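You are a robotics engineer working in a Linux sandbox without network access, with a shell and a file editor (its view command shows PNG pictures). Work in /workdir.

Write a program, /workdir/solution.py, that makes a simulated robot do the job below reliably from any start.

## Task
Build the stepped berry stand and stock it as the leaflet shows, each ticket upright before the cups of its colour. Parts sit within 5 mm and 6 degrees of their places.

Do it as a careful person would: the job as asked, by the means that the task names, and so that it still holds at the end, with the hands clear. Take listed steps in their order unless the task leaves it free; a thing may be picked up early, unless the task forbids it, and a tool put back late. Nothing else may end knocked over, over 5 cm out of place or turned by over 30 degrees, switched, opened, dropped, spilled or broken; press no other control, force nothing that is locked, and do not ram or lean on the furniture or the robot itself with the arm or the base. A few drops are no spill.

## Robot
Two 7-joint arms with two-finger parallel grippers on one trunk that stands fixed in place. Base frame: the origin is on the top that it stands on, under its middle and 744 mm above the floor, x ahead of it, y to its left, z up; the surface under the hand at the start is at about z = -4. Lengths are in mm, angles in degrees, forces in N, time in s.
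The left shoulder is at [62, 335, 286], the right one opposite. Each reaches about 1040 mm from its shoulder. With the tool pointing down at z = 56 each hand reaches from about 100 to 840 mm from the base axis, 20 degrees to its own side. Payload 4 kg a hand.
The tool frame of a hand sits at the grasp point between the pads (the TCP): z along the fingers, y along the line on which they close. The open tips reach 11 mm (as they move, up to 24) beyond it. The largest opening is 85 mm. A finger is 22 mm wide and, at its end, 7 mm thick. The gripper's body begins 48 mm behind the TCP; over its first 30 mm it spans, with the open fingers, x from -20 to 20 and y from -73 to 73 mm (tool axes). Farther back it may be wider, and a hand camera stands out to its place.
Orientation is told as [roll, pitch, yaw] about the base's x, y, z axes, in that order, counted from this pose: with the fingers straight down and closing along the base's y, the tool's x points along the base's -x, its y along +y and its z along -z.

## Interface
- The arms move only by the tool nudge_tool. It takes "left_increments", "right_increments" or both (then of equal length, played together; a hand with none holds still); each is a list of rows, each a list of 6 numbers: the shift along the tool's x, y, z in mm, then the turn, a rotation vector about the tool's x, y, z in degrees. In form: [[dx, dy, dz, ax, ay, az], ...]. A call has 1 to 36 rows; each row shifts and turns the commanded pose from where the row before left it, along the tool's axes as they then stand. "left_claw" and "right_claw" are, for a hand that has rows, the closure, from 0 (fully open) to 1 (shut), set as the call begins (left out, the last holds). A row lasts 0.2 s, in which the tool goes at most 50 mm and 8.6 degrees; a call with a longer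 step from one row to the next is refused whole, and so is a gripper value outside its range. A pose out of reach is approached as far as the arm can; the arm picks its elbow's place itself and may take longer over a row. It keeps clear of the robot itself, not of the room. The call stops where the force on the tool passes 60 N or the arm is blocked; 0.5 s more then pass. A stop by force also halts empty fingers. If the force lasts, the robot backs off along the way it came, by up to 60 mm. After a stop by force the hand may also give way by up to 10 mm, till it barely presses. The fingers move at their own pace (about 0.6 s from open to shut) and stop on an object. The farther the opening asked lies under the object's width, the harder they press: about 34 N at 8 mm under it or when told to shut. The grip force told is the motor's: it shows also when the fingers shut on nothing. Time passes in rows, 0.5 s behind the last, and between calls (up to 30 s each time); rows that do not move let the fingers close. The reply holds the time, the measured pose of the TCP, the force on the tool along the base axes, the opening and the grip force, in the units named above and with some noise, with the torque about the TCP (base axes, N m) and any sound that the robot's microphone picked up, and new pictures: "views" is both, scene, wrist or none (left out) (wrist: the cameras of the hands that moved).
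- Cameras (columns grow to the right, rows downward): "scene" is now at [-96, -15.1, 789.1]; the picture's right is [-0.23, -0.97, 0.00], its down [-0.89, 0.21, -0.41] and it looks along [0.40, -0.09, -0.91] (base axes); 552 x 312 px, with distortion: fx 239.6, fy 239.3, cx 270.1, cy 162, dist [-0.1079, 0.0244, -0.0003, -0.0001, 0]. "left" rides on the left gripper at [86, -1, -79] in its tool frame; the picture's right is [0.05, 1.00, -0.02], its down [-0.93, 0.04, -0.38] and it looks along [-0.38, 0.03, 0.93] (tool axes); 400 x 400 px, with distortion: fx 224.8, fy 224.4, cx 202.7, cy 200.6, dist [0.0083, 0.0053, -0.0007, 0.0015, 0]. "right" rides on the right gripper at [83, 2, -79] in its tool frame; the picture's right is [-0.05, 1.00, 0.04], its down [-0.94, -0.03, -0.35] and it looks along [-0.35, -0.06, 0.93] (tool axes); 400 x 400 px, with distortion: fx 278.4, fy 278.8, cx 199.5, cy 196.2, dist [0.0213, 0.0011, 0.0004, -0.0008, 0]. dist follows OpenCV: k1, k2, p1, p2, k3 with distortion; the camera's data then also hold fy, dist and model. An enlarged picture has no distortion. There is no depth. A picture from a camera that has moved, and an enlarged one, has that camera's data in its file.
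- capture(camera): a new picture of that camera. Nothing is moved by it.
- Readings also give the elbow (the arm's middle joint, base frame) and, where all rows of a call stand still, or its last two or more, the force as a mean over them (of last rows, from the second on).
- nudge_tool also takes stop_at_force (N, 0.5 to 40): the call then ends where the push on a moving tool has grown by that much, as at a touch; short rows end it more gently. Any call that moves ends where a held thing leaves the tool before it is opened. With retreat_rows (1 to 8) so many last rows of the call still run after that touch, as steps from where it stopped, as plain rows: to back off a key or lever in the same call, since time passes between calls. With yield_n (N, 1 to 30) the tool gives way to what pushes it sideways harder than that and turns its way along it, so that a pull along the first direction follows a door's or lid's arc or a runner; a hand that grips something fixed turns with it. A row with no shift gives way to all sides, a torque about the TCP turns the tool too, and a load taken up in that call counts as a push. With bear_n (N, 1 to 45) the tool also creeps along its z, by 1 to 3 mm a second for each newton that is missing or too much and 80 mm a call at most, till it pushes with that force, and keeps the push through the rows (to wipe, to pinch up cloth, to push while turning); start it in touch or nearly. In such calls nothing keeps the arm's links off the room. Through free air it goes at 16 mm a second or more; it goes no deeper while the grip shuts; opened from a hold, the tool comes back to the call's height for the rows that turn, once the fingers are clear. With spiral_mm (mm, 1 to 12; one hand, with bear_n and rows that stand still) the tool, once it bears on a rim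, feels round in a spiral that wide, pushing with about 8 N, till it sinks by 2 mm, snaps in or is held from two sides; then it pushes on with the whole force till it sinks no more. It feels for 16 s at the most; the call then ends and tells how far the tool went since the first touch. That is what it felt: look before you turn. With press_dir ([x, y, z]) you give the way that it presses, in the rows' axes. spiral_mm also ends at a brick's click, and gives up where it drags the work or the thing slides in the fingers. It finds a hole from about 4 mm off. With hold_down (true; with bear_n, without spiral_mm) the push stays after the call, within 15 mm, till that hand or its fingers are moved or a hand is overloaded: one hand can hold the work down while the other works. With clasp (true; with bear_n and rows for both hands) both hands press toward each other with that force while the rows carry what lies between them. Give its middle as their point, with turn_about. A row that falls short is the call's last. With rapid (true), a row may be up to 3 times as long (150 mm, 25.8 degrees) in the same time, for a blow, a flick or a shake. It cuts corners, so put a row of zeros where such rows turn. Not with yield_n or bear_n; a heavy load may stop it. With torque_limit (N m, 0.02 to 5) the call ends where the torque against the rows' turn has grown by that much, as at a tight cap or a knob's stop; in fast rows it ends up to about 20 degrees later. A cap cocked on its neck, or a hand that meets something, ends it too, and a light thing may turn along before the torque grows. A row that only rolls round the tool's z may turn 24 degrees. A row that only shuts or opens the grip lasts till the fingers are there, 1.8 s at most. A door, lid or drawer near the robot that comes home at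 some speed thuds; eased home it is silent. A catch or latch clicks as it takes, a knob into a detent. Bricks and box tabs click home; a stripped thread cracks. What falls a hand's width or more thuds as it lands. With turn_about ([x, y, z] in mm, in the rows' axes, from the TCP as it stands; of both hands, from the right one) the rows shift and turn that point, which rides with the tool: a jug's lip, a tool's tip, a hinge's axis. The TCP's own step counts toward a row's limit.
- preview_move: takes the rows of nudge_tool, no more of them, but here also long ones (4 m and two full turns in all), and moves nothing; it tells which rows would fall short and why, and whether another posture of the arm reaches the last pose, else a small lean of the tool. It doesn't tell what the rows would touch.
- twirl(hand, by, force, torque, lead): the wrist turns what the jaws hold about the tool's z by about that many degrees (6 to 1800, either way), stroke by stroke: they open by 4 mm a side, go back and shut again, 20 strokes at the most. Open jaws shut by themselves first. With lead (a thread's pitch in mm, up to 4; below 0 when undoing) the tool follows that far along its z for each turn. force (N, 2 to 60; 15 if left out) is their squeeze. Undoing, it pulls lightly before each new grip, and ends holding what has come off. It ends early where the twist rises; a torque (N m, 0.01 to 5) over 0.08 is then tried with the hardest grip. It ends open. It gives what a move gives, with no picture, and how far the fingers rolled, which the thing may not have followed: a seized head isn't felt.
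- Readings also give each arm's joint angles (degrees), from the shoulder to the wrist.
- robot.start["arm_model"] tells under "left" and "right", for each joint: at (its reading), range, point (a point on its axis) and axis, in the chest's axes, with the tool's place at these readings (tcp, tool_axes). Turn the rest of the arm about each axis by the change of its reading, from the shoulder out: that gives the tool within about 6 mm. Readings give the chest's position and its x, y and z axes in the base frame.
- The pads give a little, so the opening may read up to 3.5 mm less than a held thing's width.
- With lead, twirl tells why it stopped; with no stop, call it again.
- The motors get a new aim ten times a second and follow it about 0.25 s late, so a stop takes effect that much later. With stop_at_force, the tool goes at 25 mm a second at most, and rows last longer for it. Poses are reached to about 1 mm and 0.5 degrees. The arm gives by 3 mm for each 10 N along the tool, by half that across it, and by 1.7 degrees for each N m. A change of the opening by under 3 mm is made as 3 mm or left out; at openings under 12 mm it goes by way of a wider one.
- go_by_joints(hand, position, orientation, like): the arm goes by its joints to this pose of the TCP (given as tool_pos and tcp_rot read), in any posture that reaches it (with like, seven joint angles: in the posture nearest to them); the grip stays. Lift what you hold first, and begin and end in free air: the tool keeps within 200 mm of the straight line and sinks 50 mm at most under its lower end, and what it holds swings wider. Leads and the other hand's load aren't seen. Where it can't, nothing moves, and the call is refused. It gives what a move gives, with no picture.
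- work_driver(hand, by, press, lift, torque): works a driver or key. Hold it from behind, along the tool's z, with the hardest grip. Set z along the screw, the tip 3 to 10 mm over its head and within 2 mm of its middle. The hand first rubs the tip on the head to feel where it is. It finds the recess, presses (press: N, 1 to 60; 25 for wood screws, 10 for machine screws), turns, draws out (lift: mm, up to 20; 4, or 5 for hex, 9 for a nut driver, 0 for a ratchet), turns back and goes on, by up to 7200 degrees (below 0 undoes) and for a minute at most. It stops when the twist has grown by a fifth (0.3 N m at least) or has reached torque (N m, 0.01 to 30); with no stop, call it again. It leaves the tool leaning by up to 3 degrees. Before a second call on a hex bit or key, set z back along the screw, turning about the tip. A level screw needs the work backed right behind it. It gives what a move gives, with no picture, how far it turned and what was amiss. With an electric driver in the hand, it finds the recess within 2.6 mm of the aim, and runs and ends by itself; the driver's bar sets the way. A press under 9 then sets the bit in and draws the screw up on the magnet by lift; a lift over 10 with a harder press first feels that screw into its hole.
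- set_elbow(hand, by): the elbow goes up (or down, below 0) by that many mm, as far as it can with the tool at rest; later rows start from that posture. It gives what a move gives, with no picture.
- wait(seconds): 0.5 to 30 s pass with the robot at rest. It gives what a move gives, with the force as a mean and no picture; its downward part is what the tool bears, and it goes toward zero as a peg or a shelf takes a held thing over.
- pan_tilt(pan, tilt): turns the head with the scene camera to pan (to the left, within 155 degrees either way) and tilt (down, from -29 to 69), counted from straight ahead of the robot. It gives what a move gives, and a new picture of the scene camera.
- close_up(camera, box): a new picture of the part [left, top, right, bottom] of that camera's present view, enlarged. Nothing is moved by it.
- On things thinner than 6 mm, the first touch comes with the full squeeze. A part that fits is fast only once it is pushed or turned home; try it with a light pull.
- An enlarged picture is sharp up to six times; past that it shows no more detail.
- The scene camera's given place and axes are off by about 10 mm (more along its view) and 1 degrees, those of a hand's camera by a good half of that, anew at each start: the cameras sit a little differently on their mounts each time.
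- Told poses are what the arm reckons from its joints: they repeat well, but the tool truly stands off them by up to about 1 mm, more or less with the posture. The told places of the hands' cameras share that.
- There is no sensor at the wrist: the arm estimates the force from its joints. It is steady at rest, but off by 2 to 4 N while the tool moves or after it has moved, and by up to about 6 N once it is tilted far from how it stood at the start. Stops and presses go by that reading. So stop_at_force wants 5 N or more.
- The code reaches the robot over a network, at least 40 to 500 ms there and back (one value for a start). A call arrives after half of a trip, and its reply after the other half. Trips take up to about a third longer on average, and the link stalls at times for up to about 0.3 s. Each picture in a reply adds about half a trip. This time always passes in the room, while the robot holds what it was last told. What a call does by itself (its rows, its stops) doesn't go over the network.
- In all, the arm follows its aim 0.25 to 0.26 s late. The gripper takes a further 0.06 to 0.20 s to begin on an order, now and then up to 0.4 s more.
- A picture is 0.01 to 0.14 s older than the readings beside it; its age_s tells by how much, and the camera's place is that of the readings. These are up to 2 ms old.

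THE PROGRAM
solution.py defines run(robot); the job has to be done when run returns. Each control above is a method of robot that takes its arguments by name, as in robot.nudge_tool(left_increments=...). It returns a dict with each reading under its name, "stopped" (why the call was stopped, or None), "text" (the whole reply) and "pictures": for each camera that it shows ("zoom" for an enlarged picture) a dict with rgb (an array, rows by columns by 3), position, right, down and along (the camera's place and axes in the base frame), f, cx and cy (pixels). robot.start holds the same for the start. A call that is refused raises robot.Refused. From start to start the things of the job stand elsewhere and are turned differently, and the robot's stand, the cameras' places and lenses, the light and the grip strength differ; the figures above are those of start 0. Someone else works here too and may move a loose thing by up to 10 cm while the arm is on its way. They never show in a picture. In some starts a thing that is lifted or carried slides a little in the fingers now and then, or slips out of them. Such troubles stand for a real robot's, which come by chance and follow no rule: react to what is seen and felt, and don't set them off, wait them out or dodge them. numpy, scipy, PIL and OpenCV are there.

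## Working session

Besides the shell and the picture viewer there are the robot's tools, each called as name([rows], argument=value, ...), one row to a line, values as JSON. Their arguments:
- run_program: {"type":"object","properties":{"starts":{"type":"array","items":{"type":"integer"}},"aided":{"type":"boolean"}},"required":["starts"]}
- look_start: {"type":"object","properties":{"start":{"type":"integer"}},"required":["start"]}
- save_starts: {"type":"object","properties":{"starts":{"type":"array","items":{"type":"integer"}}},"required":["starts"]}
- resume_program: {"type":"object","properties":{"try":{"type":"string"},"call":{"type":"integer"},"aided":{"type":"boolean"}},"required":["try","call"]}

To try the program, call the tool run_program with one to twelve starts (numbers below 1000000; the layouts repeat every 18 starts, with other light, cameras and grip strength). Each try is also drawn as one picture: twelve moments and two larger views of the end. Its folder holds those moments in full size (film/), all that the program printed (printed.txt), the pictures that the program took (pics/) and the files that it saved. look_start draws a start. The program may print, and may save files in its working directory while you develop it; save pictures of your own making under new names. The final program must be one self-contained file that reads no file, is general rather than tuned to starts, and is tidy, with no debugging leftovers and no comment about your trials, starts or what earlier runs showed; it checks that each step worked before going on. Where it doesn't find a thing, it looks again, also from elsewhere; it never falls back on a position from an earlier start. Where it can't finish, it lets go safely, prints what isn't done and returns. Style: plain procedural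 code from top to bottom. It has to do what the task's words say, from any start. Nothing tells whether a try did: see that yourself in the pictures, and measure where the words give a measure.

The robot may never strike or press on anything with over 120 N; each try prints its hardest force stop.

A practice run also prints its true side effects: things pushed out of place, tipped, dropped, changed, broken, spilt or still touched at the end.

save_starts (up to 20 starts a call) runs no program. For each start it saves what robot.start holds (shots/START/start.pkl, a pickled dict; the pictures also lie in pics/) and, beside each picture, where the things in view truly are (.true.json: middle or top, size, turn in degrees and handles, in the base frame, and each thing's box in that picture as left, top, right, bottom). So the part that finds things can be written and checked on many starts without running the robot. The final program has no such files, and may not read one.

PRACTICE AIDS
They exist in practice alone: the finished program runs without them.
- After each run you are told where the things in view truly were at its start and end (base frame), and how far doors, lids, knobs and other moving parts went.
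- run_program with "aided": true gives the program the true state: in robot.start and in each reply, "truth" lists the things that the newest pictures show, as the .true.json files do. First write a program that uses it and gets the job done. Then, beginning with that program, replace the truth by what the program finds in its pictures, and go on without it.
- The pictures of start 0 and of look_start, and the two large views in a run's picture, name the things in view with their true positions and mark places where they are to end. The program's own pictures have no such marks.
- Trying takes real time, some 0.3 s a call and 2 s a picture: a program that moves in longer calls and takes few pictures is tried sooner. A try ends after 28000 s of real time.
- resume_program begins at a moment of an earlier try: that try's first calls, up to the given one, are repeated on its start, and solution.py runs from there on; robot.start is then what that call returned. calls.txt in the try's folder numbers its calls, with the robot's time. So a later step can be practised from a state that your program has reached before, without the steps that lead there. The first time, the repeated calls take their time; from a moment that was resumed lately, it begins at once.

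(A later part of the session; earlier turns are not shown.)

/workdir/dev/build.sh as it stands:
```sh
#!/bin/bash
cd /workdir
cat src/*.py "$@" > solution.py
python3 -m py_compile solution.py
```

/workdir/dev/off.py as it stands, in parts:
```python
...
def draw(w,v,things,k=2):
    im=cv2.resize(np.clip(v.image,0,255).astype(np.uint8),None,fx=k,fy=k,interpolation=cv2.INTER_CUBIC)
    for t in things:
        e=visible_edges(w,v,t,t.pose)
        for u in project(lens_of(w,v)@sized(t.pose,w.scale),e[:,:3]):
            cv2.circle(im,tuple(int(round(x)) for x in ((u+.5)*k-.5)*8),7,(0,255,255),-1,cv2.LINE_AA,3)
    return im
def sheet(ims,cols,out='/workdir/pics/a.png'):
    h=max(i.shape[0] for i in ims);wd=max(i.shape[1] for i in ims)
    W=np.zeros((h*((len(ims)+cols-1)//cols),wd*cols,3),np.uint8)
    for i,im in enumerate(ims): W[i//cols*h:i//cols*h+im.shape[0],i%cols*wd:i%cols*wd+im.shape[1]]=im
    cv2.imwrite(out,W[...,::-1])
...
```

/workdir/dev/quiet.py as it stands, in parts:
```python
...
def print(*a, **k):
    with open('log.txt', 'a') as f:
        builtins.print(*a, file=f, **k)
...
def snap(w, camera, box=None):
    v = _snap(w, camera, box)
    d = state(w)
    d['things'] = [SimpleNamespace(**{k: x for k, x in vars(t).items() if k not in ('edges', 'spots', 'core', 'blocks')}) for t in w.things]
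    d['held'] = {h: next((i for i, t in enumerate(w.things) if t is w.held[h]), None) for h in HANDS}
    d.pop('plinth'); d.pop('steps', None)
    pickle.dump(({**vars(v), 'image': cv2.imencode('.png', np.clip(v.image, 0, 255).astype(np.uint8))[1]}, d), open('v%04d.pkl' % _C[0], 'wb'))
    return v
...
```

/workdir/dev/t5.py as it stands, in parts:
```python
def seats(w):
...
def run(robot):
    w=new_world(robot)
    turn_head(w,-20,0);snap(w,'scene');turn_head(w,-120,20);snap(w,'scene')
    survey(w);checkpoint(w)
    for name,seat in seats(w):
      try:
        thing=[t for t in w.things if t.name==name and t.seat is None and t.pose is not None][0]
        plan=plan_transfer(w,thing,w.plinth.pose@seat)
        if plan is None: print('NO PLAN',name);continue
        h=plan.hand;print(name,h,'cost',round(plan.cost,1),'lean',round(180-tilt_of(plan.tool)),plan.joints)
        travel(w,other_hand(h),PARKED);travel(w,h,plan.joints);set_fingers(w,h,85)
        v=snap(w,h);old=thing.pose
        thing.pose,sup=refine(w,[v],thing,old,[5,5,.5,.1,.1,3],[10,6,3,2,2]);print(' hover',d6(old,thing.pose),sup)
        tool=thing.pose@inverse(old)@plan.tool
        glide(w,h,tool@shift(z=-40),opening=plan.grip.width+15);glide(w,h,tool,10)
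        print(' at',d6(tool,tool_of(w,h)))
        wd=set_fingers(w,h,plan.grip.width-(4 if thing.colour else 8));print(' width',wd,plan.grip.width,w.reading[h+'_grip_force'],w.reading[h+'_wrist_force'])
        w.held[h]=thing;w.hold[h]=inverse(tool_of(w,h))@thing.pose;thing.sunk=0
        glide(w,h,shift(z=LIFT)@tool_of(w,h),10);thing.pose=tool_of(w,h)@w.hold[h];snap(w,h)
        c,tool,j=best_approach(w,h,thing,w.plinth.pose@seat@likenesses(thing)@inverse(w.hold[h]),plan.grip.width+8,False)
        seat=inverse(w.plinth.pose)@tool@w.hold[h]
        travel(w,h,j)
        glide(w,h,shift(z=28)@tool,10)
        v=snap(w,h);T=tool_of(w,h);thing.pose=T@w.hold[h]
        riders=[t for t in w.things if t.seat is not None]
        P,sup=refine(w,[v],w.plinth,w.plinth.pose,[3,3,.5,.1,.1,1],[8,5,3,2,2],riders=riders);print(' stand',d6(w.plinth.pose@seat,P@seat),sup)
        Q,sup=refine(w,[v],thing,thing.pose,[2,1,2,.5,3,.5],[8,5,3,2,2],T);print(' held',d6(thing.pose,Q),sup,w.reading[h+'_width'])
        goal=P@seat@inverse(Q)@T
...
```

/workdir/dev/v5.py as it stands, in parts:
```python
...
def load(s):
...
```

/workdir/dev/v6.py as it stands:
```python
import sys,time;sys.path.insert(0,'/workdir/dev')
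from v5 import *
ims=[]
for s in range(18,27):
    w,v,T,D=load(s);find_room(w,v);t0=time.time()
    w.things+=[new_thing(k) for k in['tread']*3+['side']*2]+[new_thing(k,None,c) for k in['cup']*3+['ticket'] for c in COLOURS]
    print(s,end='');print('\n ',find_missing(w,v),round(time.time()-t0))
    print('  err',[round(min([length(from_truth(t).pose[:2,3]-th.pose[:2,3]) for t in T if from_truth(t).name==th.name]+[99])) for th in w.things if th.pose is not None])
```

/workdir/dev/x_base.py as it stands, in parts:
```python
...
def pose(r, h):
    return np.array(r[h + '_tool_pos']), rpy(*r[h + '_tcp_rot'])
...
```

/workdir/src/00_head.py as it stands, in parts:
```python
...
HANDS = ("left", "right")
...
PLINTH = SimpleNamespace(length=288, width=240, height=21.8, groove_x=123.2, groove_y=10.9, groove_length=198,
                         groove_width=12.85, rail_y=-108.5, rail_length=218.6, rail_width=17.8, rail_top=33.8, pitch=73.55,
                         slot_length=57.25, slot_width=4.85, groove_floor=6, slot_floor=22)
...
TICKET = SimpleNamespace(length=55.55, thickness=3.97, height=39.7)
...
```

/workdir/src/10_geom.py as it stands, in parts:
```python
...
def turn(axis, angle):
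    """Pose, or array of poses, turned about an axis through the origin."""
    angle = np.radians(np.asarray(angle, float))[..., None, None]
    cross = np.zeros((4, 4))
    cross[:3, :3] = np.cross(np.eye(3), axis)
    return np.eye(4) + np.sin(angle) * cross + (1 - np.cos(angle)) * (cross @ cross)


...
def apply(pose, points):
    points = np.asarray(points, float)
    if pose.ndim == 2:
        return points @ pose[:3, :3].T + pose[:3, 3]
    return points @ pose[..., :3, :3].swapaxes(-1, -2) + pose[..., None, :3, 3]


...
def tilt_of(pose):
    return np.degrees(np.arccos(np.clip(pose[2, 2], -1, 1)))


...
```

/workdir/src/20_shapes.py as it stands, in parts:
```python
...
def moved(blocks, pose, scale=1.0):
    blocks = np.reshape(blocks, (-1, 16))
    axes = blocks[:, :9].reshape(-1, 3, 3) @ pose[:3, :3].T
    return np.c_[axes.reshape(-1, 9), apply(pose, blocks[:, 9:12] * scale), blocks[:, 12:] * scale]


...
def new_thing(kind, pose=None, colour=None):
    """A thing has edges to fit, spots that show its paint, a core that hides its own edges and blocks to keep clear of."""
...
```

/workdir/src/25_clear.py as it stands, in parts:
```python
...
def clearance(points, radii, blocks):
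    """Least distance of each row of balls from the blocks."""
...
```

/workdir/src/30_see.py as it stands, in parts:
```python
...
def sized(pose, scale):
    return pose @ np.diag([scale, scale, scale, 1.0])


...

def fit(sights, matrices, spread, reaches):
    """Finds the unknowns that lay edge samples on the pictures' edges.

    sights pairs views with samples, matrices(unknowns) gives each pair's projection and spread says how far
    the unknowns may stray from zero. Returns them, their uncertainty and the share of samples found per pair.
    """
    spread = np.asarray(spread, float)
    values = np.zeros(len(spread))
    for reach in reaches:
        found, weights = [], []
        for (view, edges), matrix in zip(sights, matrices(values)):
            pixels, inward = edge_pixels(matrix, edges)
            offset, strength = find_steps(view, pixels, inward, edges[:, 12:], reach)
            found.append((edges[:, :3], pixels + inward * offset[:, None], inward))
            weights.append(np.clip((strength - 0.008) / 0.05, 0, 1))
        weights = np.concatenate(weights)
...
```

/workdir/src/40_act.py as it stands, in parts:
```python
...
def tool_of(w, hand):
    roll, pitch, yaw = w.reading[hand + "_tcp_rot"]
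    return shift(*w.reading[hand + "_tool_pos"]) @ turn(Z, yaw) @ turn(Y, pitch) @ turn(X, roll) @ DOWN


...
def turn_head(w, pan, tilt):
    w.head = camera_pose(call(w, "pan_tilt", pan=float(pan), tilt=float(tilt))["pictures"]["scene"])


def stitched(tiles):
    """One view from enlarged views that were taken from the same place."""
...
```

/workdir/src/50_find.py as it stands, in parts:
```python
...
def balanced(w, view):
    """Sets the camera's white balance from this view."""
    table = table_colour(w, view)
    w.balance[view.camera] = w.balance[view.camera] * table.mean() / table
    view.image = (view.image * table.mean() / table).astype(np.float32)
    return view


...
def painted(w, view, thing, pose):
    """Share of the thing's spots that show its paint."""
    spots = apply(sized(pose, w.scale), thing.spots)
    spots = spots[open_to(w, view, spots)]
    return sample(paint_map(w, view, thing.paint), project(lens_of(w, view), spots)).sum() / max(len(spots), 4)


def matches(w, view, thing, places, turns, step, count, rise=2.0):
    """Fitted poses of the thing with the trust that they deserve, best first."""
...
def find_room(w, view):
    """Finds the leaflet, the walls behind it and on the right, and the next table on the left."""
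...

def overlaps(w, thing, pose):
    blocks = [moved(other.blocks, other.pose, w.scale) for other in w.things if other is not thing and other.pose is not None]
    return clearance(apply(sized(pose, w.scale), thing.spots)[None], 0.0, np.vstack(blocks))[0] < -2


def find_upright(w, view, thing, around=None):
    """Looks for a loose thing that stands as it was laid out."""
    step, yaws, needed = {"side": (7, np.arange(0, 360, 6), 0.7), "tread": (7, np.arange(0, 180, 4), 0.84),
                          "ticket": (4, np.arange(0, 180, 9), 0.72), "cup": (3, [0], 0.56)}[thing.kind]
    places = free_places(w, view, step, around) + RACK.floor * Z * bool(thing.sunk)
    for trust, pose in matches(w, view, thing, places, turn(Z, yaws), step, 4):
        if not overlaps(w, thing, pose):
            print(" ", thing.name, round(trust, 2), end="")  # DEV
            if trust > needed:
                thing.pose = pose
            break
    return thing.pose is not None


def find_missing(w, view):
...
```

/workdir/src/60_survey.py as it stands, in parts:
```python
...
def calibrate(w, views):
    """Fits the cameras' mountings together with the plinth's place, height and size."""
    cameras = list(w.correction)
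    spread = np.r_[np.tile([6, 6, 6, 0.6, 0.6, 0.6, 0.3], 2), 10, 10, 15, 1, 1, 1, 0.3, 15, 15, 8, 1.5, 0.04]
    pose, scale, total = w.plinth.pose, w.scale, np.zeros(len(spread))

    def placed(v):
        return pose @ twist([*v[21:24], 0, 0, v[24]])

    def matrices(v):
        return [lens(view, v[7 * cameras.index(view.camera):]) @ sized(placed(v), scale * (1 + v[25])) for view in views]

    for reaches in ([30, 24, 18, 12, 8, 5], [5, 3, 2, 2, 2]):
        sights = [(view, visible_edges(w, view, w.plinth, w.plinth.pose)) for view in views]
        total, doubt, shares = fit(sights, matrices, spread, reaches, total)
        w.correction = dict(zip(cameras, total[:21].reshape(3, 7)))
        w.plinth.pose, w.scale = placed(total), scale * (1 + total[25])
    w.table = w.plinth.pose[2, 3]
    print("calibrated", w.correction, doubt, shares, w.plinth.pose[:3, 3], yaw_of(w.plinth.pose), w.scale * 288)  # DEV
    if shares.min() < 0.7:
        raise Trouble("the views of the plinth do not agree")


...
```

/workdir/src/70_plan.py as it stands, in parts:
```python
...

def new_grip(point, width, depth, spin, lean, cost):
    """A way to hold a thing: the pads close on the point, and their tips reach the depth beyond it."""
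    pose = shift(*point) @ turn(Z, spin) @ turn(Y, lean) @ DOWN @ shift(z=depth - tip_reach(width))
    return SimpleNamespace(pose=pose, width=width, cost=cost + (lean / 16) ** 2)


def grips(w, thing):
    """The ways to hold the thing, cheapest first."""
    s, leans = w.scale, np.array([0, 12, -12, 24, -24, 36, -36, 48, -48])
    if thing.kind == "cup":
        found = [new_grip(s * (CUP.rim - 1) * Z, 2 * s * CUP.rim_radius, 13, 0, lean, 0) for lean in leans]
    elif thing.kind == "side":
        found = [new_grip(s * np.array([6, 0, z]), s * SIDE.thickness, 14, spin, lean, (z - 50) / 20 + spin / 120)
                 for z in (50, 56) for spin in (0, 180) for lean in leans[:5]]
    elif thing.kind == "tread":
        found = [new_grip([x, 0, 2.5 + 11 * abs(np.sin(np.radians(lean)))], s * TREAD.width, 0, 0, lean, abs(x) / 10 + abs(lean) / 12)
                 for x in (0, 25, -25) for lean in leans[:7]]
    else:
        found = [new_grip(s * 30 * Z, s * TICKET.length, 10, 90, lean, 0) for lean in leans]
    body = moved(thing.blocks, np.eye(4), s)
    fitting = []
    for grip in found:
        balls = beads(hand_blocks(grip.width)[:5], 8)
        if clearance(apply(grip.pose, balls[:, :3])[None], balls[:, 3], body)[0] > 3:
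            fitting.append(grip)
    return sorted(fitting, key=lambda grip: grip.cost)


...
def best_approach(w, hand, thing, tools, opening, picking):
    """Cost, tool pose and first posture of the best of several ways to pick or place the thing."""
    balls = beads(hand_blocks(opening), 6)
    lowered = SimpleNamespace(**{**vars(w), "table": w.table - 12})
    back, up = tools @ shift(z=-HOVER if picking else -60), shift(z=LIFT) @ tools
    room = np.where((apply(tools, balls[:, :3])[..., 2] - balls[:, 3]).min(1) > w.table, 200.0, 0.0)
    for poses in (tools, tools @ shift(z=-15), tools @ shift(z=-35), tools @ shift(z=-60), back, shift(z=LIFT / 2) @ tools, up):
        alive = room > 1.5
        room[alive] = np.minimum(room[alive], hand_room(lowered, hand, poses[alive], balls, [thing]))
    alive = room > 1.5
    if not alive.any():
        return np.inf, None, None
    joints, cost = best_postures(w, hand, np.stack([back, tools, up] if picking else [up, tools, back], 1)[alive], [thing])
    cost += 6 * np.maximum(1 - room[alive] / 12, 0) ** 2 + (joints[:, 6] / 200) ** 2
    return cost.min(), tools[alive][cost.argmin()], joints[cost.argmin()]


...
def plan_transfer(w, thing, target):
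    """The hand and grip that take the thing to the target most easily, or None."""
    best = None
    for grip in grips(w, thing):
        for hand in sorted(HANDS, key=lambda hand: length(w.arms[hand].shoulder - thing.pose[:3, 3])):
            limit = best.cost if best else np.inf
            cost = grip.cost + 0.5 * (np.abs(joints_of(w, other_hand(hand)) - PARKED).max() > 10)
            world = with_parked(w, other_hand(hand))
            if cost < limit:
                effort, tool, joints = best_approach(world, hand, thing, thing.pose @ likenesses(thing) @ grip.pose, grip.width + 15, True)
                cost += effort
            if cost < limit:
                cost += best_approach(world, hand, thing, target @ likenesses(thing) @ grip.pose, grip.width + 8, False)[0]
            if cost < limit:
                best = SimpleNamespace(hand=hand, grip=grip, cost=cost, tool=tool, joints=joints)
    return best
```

run_program(starts=[2], aided=true)

```text
start 2: the program crashed; ended at 103 s after 52 calls; force stops 0; side effects: none; picture: runs/009_start2/film.png
truly, at the start (base frame, mm): grooved plinth middle [351.0, -73.0, 7.0], turned -94.0 degrees; stepped side middle [538.0, 266.0, 54.0], turned 76.0 degrees; stepped side middle [587.0, 253.0, 54.0], turned 76.0 degrees; cup tread middle [192.0, 274.0, -3.0], turned -89.0 degrees; cup tread middle [292.0, 244.0, -3.0], turned -88.0 degrees; cup tread middle [423.0, 271.0, -3.0], turned -94.0 degrees; cranberry cup middle [343.0, -589.0, 23.0], turned 58.0 degrees; cranberry cup middle [516.0, -127.0, 23.0], turned 57.0 degrees; cranberry cup middle [566.0, -366.0, 23.0], turned 5.0 degrees; cranberry ticket middle [453.0, -357.0, 14.0], turned -98.0 degrees; blueberry cup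 middle [266.0, -439.0, 23.0], turned -133.0 degrees; blueberry cup middle [531.0, -480.0, 23.0], turned -178.0 degrees; blueberry ticket middle [442.0, -431.0, 14.0], turned 82.0 degrees; gooseberry cup middle [265.0, -323.0, 23.0], turned 143.0 degrees; gooseberry cup middle [357.0, -315.0, 23.0], turned 99.0 degrees; gooseberry cup middle [115.0, -242.0, 23.0], turned -97.0 degrees
truly, at the end (base frame, mm): grooved plinth middle [351.0, -73.0, 7.0], turned -94.0 degrees; stepped side middle [538.0, 266.0, 54.0], turned 76.0 degrees; stepped side middle [587.0, 253.0, 54.0], turned 76.0 degrees; cup tread middle [192.0, 274.0, -3.0], turned -89.0 degrees; cup tread middle [292.0, 244.0, -3.0], turned -88.0 degrees; cup tread middle [423.0, 271.0, -3.0], turned -94.0 degrees; cranberry cup middle [343.0, -589.0, 23.0], turned 58.0 degrees; cranberry cup middle [516.0, -127.0, 23.0], turned 57.0 degrees; cranberry cup middle [566.0, -366.0, 23.0], turned 5.0 degrees; cranberry ticket middle [453.0, -357.0, 14.0], turned -98.0 degrees; blueberry cup middle [266.0, -439.0, 23.0], turned -133.0 degrees; blueberry cup middle [531.0, -480.0, 23.0], turned -178.0 degrees; blueberry ticket middle [442.0, -431.0, 14.0], turned 82.0 degrees; gooseberry cup middle [265.0, -323.0, 23.0], turned 143.0 degrees; gooseberry cup middle [357.0, -315.0, 23.0], turned 99.0 degrees; gooseberry cup middle [115.0, -242.0, 23.0], turned -97.0 degrees
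Traceback (most recent call last):
  File "solution.py", line 1229, in run
    survey(w);checkpoint(w)
    ~~~~~~^^^
  File "solution.py", line 1087, in survey
    calibrate(w, views)
    ~~~~~~~~~^^^^^^^^^^
  File "solution.py", line 1028, in calibrate
    total, doubt, shares = fit(sights, matrices, spread, reaches, total)
                           ~~~^^^^^^^^^^^^^^^^^^^^^^^^^^^^^^^^^^^^^^^^^^
TypeError: fit() takes 4 positional arguments but 5 were given
```

```bash
cd /workdir; cat runs/009_start2/log.txt
```

```text
cat: runs/009_start2/log.txt: No such file or directory
```

```bash
cd /workdir && python3 - <<'E'
p='/workdir/src/30_see.py';s=open(p).read()
s=s.replace('def fit(sights, matrices, spread, reaches):','def fit(sights, matrices, spread, reaches, guess=0.0):').replace('values = np.zeros(len(spread))','values = guess + np.zeros(len(spread))')
open(p,'w').write(s)
E
cat >> dev/off.py <<'E'
import glob,os,time
def rundir(r): return sorted(glob.glob(f'/workdir/runs/{r}*'))[-1]
def calls(r): return sorted(int(os.path.basename(f)[1:5]) for f in glob.glob(rundir(r)+'/v*.pkl'))
_shape={}
def loadv(r,n):
    v,d=pickle.load(open(rundir(r)+'/v%04d.pkl'%n,'rb'))
    v=SimpleNamespace(**v);v.image=cv2.imdecode(v.image,1).astype(np.float32);w=SimpleNamespace(**d)
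    for t in w.things:
        if t.name not in _shape: _shape[t.name]=new_thing(t.kind,None,t.colour)
        for k in('edges','spots','core','blocks'): setattr(t,k,getattr(_shape[t.name],k))
    w.plinth=w.things[0];w.held={h:None if i is None else w.things[i] for h,i in w.held.items()}
    for h in HANDS:
        if w.held[h]: w.held[h].pose=tool_of(w,h)@w.hold[h]
    return w,v
def show(r,ns,cols=4,k=1,marks=True):
    ims=[]
    for n in ns:
        w,v=loadv(r,n);im=draw(w,v,[t for t in w.things if t.pose is not None and marks],k).copy()
        cv2.putText(im,str(n),(2,14),0,.5,(255,255,0));ims.append(im)
    sheet(ims,cols)
E
dev/build.sh; python3 - <<'E'
import sys;sys.path.insert(0,'/workdir/dev')
from off import *
n=calls('009');print(n)
V=[loadv('009',i)[1] for i in n];w=loadv('009',n[-1])[0]
pv=balanced(w,stitched(V[2:11]))
t=time.time();calibrate(w,[pv]+V[11:]);print(time.time()-t)
find_room(w,pv);print(find_missing(w,pv))
sheet([draw(w,v,[t for t in w.things if t.pose is not None],1) for v in V[:2]+V[11:]],4)
del w.room['unseen'];w.columns=['red','blue','green']
exec(open('/workdir/dev/t5.py').read())
for name,seat in seats(w):
    th=[t for t in w.things if t.name==name and t.seat is None and t.pose is not None]
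    if not th: continue
    th=th[0];t=time.time();p=plan_transfer(w,th,w.plinth.pose@seat)
    print(name,round(time.time()-t,1),p and (p.hand,round(p.cost,1),round(180-tilt_of(p.tool)),p.joints))
    th.seat=seat;th.pose=w.plinth.pose@seat
E
```

```text
[2, 4, 10, 11, 12, 13, 14, 15, 16, 17, 18, 21, 24, 27, 30, 33, 38, 41, 44, 47, 50]
calibrated {'left': array([-3.68,  3.84,  2.51,  0.04,  0.14, -0.01,  0.  ]), 'right': array([-5.46, -0.36,  3.29,  0.34, -0.29, -0.36, -0.01]), 'scene': array([ 1.53,  0.92, 18.02, -0.34,  0.2 ,  0.3 ,  0.06])} [0.63 0.61 1.26 0.09 0.1  0.15 0.26 0.62 0.57 1.14 0.09 0.1  0.15 0.25 5.07 3.65 4.2  0.24 0.32 0.2  0.29 0.07 0.09 0.27 0.15 0.  ] [0.95 0.94 1.   0.71 1.   1.   0.82 0.99 0.99 1.   0.9 ] [351.7 -73.  -10.6] -94.34600519813195 293.34924802687874
0.6732707023620605
  tread 1.0  tread 1.0  tread 1.0  side 0.98  side 1.0  red cup 0.86  green cup 0.87  blue cup 0.93  red cup 0.86  green cup 0.86  blue cup 0.9  red cup 0.82  green cup 0.74  red ticket 1.0  green ticket 1.0  blue ticket 1.0['blue cup']
side 0.8 ('left', np.float64(3.8), 0, array([ 6.36, 31.96,  0.01, 91.41, -0.05, 56.62, 97.8 ]))
side 0.3 ('left', np.float64(1.1), 0, array([ 7.12, 38.17,  0.01, 80.86, -0.03, 60.96, 96.78]))
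tread 0.6 ('right', np.float64(5.3), 0, array([  85.92,   49.18,   18.05,   68.71,  -15.08,   64.31, -156.37]))
tread 0.6 ('right', np.float64(5.0), 12, array([74.67, 39.23, -0.04, 89.64, -5.16, 39.71, 19.82]))
tread 0.4 ('right', np.float64(4.2), 12, array([74.67, 39.23, -0.04, 89.64, -5.16, 39.71, 19.82]))
red cup 0.6 ('right', np.float64(0.6), 12, array([-32.67,  28.44,   0.02, 103.98,  11.6 ,  55.46,  45.57]))
red cup 0.2 ('right', np.float64(0.0), 0, array([-4.48, 36.14, -0.  , 87.21,  0.  , 56.65,  4.29]))
red cup 0.2 ('right', np.float64(0.0), 0, array([23.73, 35.1 , -0.  , 89.22, -0.  , 55.67, -3.79]))
blue cup 0.2 ('right', np.float64(0.0), 0, array([-17.91,  34.27,  -0.  ,  90.32,   0.02,  55.42,  -2.23]))
blue cup 0.7 ('right', np.float64(1.0), 12, array([-58.84,  21.57, -37.99, 123.1 ,  14.43,  52.64, -18.09]))
green cup 0.4 ('right', np.float64(0.5), 0, array([-33.19,  18.88, -43.77, 125.96,  19.62,  41.85,  -3.88]))
green cup 0.6 ('left', np.float64(0.5), 0, array([72.54, 62.37,  0.  , 32.69, -0.  , 84.92, -2.56]))
green cup 0.6 ('left', np.float64(3.2), 24, array([  71.94,   32.48,   -0.04,  102.88,  -33.85,   32.55, -105.56]))
red ticket 0.3 None
blue ticket 0.6 None
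green ticket 0.5 None
```

View /workdir/pics/a.png

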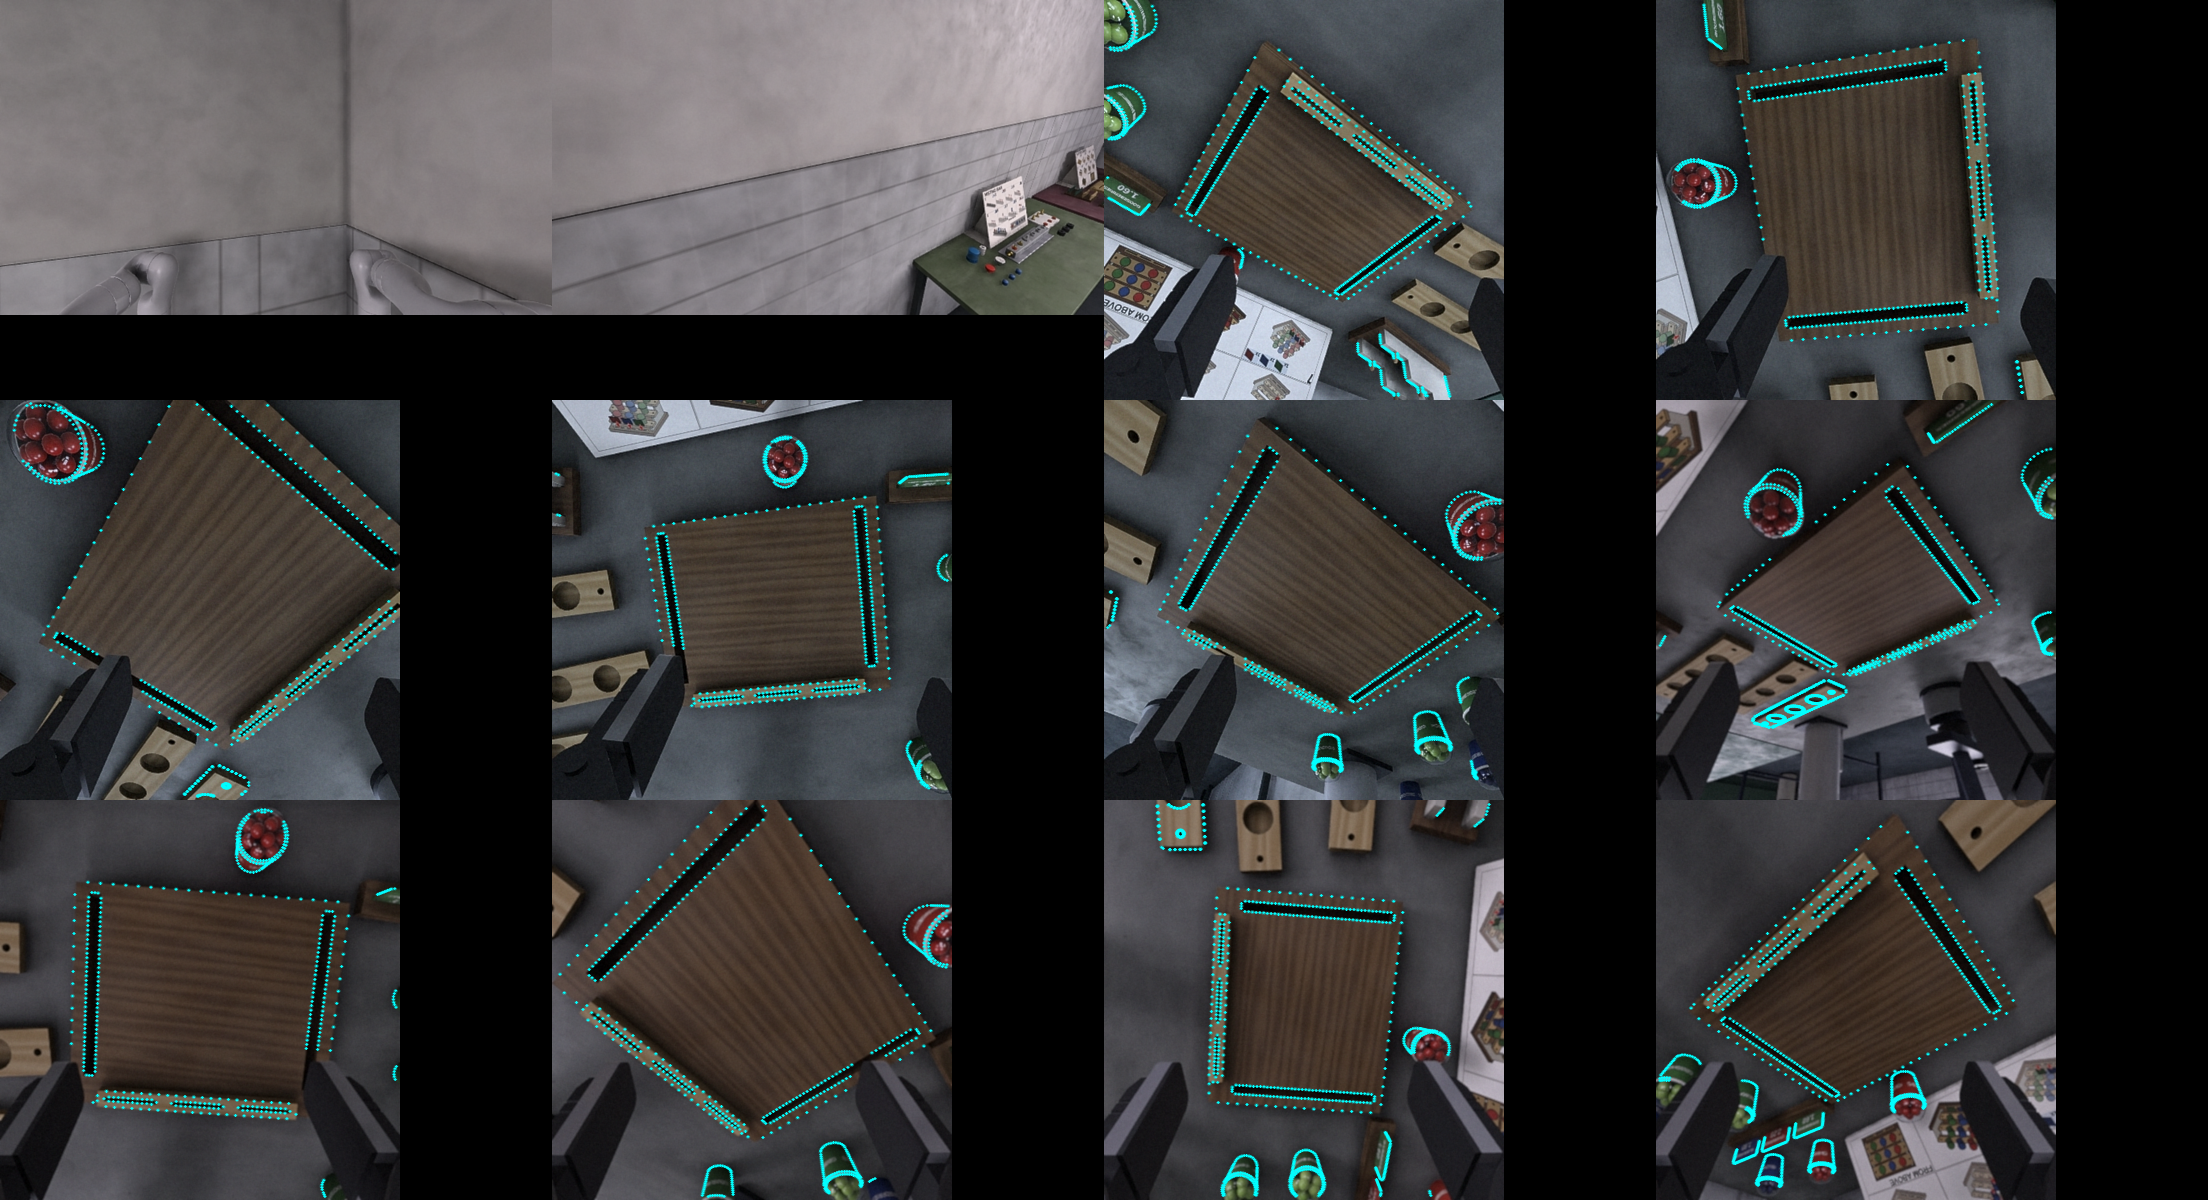

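```bash
cd /workdir && python3 - <<'E'
p='/workdir/src/50_find.py';s=open(p).read()
s=s.replace('''    return clearance(apply(sized(pose, w.scale), thing.spots)[None], 0.0, np.vstack(blocks))[0] < -2
''','''    spots = apply(sized(pose, w.scale), thing.spots)
    return bool(blocks) and (clearance(spots[:, None], 0.0, np.vstack(blocks)) < 2).mean() > 0.4
''')
a=s.index('def overlaps');b=s.index('def find_upright')
s=s[:a]+s[b:]
s=s.replace('''    for trust, pose in matches(w, view, thing, places, turn(Z, yaws), step, 4):
        if not overlaps(w, thing, pose):
            print(" ", thing.name, round(trust, 2), end="")  # DEV
            if trust > needed:
                thing.pose = pose
            break
    return''','''    others = [moved(t.blocks, t.pose, w.scale) for t in w.things if t is not thing and t.pose is not None]
    places = places[clearance(places[:, None] + 8 * Z, 0.0, np.vstack(others)) > 14]
    for trust, pose in matches(w, view, thing, places, turn(Z, yaws), step, 4)[:1]:
        print(" ", thing.name, round(trust, 2), end="")  # DEV
        if trust > needed:
            thing.pose = pose
    return''')
open(p,'w').write(s)
p='/workdir/src/70_plan.py';s=open(p).read()
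s=s.replace('def new_grip(point, width, depth, spin, lean, cost):','def new_grip(point, width, depth, spin, lean, cost, spare=15.0):')
s=s.replace('width=width, cost=','width=width, wide=width + spare, loose=width + min(spare, 8), cost=')
s=s.replace('''        found = [new_grip(s * 30 * Z, s * TICKET.length, 10, 90, lean, 0) for lean in leans]''','''        spare = s * (PLINTH.pitch - TICKET.length) - 13.5
        found = [new_grip(s * 31 * Z, s * TICKET.length, 9, 90, lean, 0, spare) for lean in leans]''')
s=s.replace('grip.width + 15','grip.wide').replace('grip.width + 8','grip.loose').replace('room > 1.5','room > 0.5')
open(p,'w').write(s)
p='/workdir/dev/t5.py';s=open(p).read()
s=s.replace('grip.width+15','grip.wide').replace('grip.width+8','grip.loose').replace("    turn_head(w,-20,0);snap(w,'scene');turn_head(w,-120,20);snap(w,'scene')\n","")
open(p,'w').write(s)
p='/workdir/src/60_survey.py';s=open(p).read()
s=s.replace('if shares.min() < 0.7:','if shares.min() < 0.5 or shares.mean() < 0.75:')
open(p,'w').write(s)
E
dev/build.sh; python3 dev/v6.py | grep -v err | cut -c1-70; dev/build.sh dev/quiet.py dev/t5.py
```

```text
18
Traceback (most recent call last):
  File "/workdir/dev/v6.py", line 7, in <module>
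    print(s,end='');print('\n ',find_missing(w,v),round(time.time()-t0))
                                ~~~~~~~~~~~~^^^^^
  File "/workdir/solution.py", line 961, in find_missing
    if thing.pose is None and thing.name not in given_up and not find_upright(w, view, thing):
                                                                 ~~~~~~~~~~~~^^^^^^^^^^^^^^^^
  File "/workdir/solution.py", line 946, in find_upright
    step, yaws, needed = {"side": (7, np.arange(0, 360, 6), 0.7), "tread": (7, np.arange(0, 180, 4), 0.84),
                         ~~~~~~~~~~~~~~~~~~~~~~~~~~~~~~~~~~~~~~~~~~~~~~~~~~~~~~~~~~~~~~~~~~~~~~~~~~~~~~~~~~
                          "ticket": (4, np.arange(0, 180, 9), 0.72), "cup": (3, [0], 0.56)}[thing.kind]
                          ~~~~~~~~~~~~~~~~~~~~~~~~~~~~~~~~~~~~~~~~~~~~~~~~~~~~~~~~~~~~~~~~~^^^^^^^^^^^^
KeyError: 'plinth'
```

run_program(starts=[2], aided=true)

```text
start 2: the program ran to its end; ended at 782 s after 447 calls; force stops 0; side effects: none; picture: runs/010_start2/film.png
truly, at the start (base frame, mm): grooved plinth middle [351.0, -73.0, 7.0], turned -94.0 degrees; stepped side middle [538.0, 266.0, 54.0], turned 76.0 degrees; stepped side middle [587.0, 253.0, 54.0], turned 76.0 degrees; cup tread middle [192.0, 274.0, -3.0], turned -89.0 degrees; cup tread middle [292.0, 244.0, -3.0], turned -88.0 degrees; cup tread middle [423.0, 271.0, -3.0], turned -94.0 degrees; cranberry cup middle [343.0, -589.0, 23.0], turned 58.0 degrees; cranberry cup middle [516.0, -127.0, 23.0], turned 57.0 degrees; cranberry cup middle [566.0, -366.0, 23.0], turned 5.0 degrees; cranberry ticket middle [453.0, -357.0, 14.0], turned -98.0 degrees; blueberry cup middle [266.0, -439.0, 23.0], turned -133.0 degrees; blueberry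 cup middle [531.0, -480.0, 23.0], turned -178.0 degrees; blueberry ticket middle [442.0, -431.0, 14.0], turned 82.0 degrees; gooseberry cup middle [265.0, -323.0, 23.0], turned 143.0 degrees; gooseberry cup middle [357.0, -315.0, 23.0], turned 99.0 degrees; gooseberry cup middle [115.0, -242.0, 23.0], turned -97.0 degrees
truly, at the end (base frame, mm): grooved plinth middle [351.0, -73.0, 7.0], turned -95.0 degrees; stepped side middle [372.0, 50.0, 54.0], turned -5.0 degrees; stepped side middle [352.0, -198.0, 54.0], turned -5.0 degrees; cup tread middle [428.0, -79.0, 102.0], turned -94.0 degrees; cup tread middle [321.0, 236.0, -3.0], turned -88.0 degrees; cup tread middle [296.0, -69.0, 38.0], turned -94.0 degrees; cranberry cup middle [302.0, 6.0, 69.0], turned 54.0 degrees; cranberry cup middle [434.0, -6.0, 133.0], turned 82.0 degrees; cranberry cup middle [352.0, 17.0, 50.0], turned 28.0 degrees; cranberry ticket middle [262.0, 14.0, 37.0], turned 85.0 degrees; blueberry cup middle [429.0, -80.0, 133.0], turned 43.0 degrees; blueberry cup middle [428.0, -132.0, 35.0], turned 37.0 degrees; blueberry cup middle [297.0, -69.0, 69.0], turned -132.0 degrees; blueberry ticket middle [243.0, -64.0, 33.0], turned -94.0 degrees; gooseberry cup middle [357.0, -148.0, 46.0], turned 175.0 degrees; gooseberry cup middle [291.0, -143.0, 69.0], turned 103.0 degrees
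```

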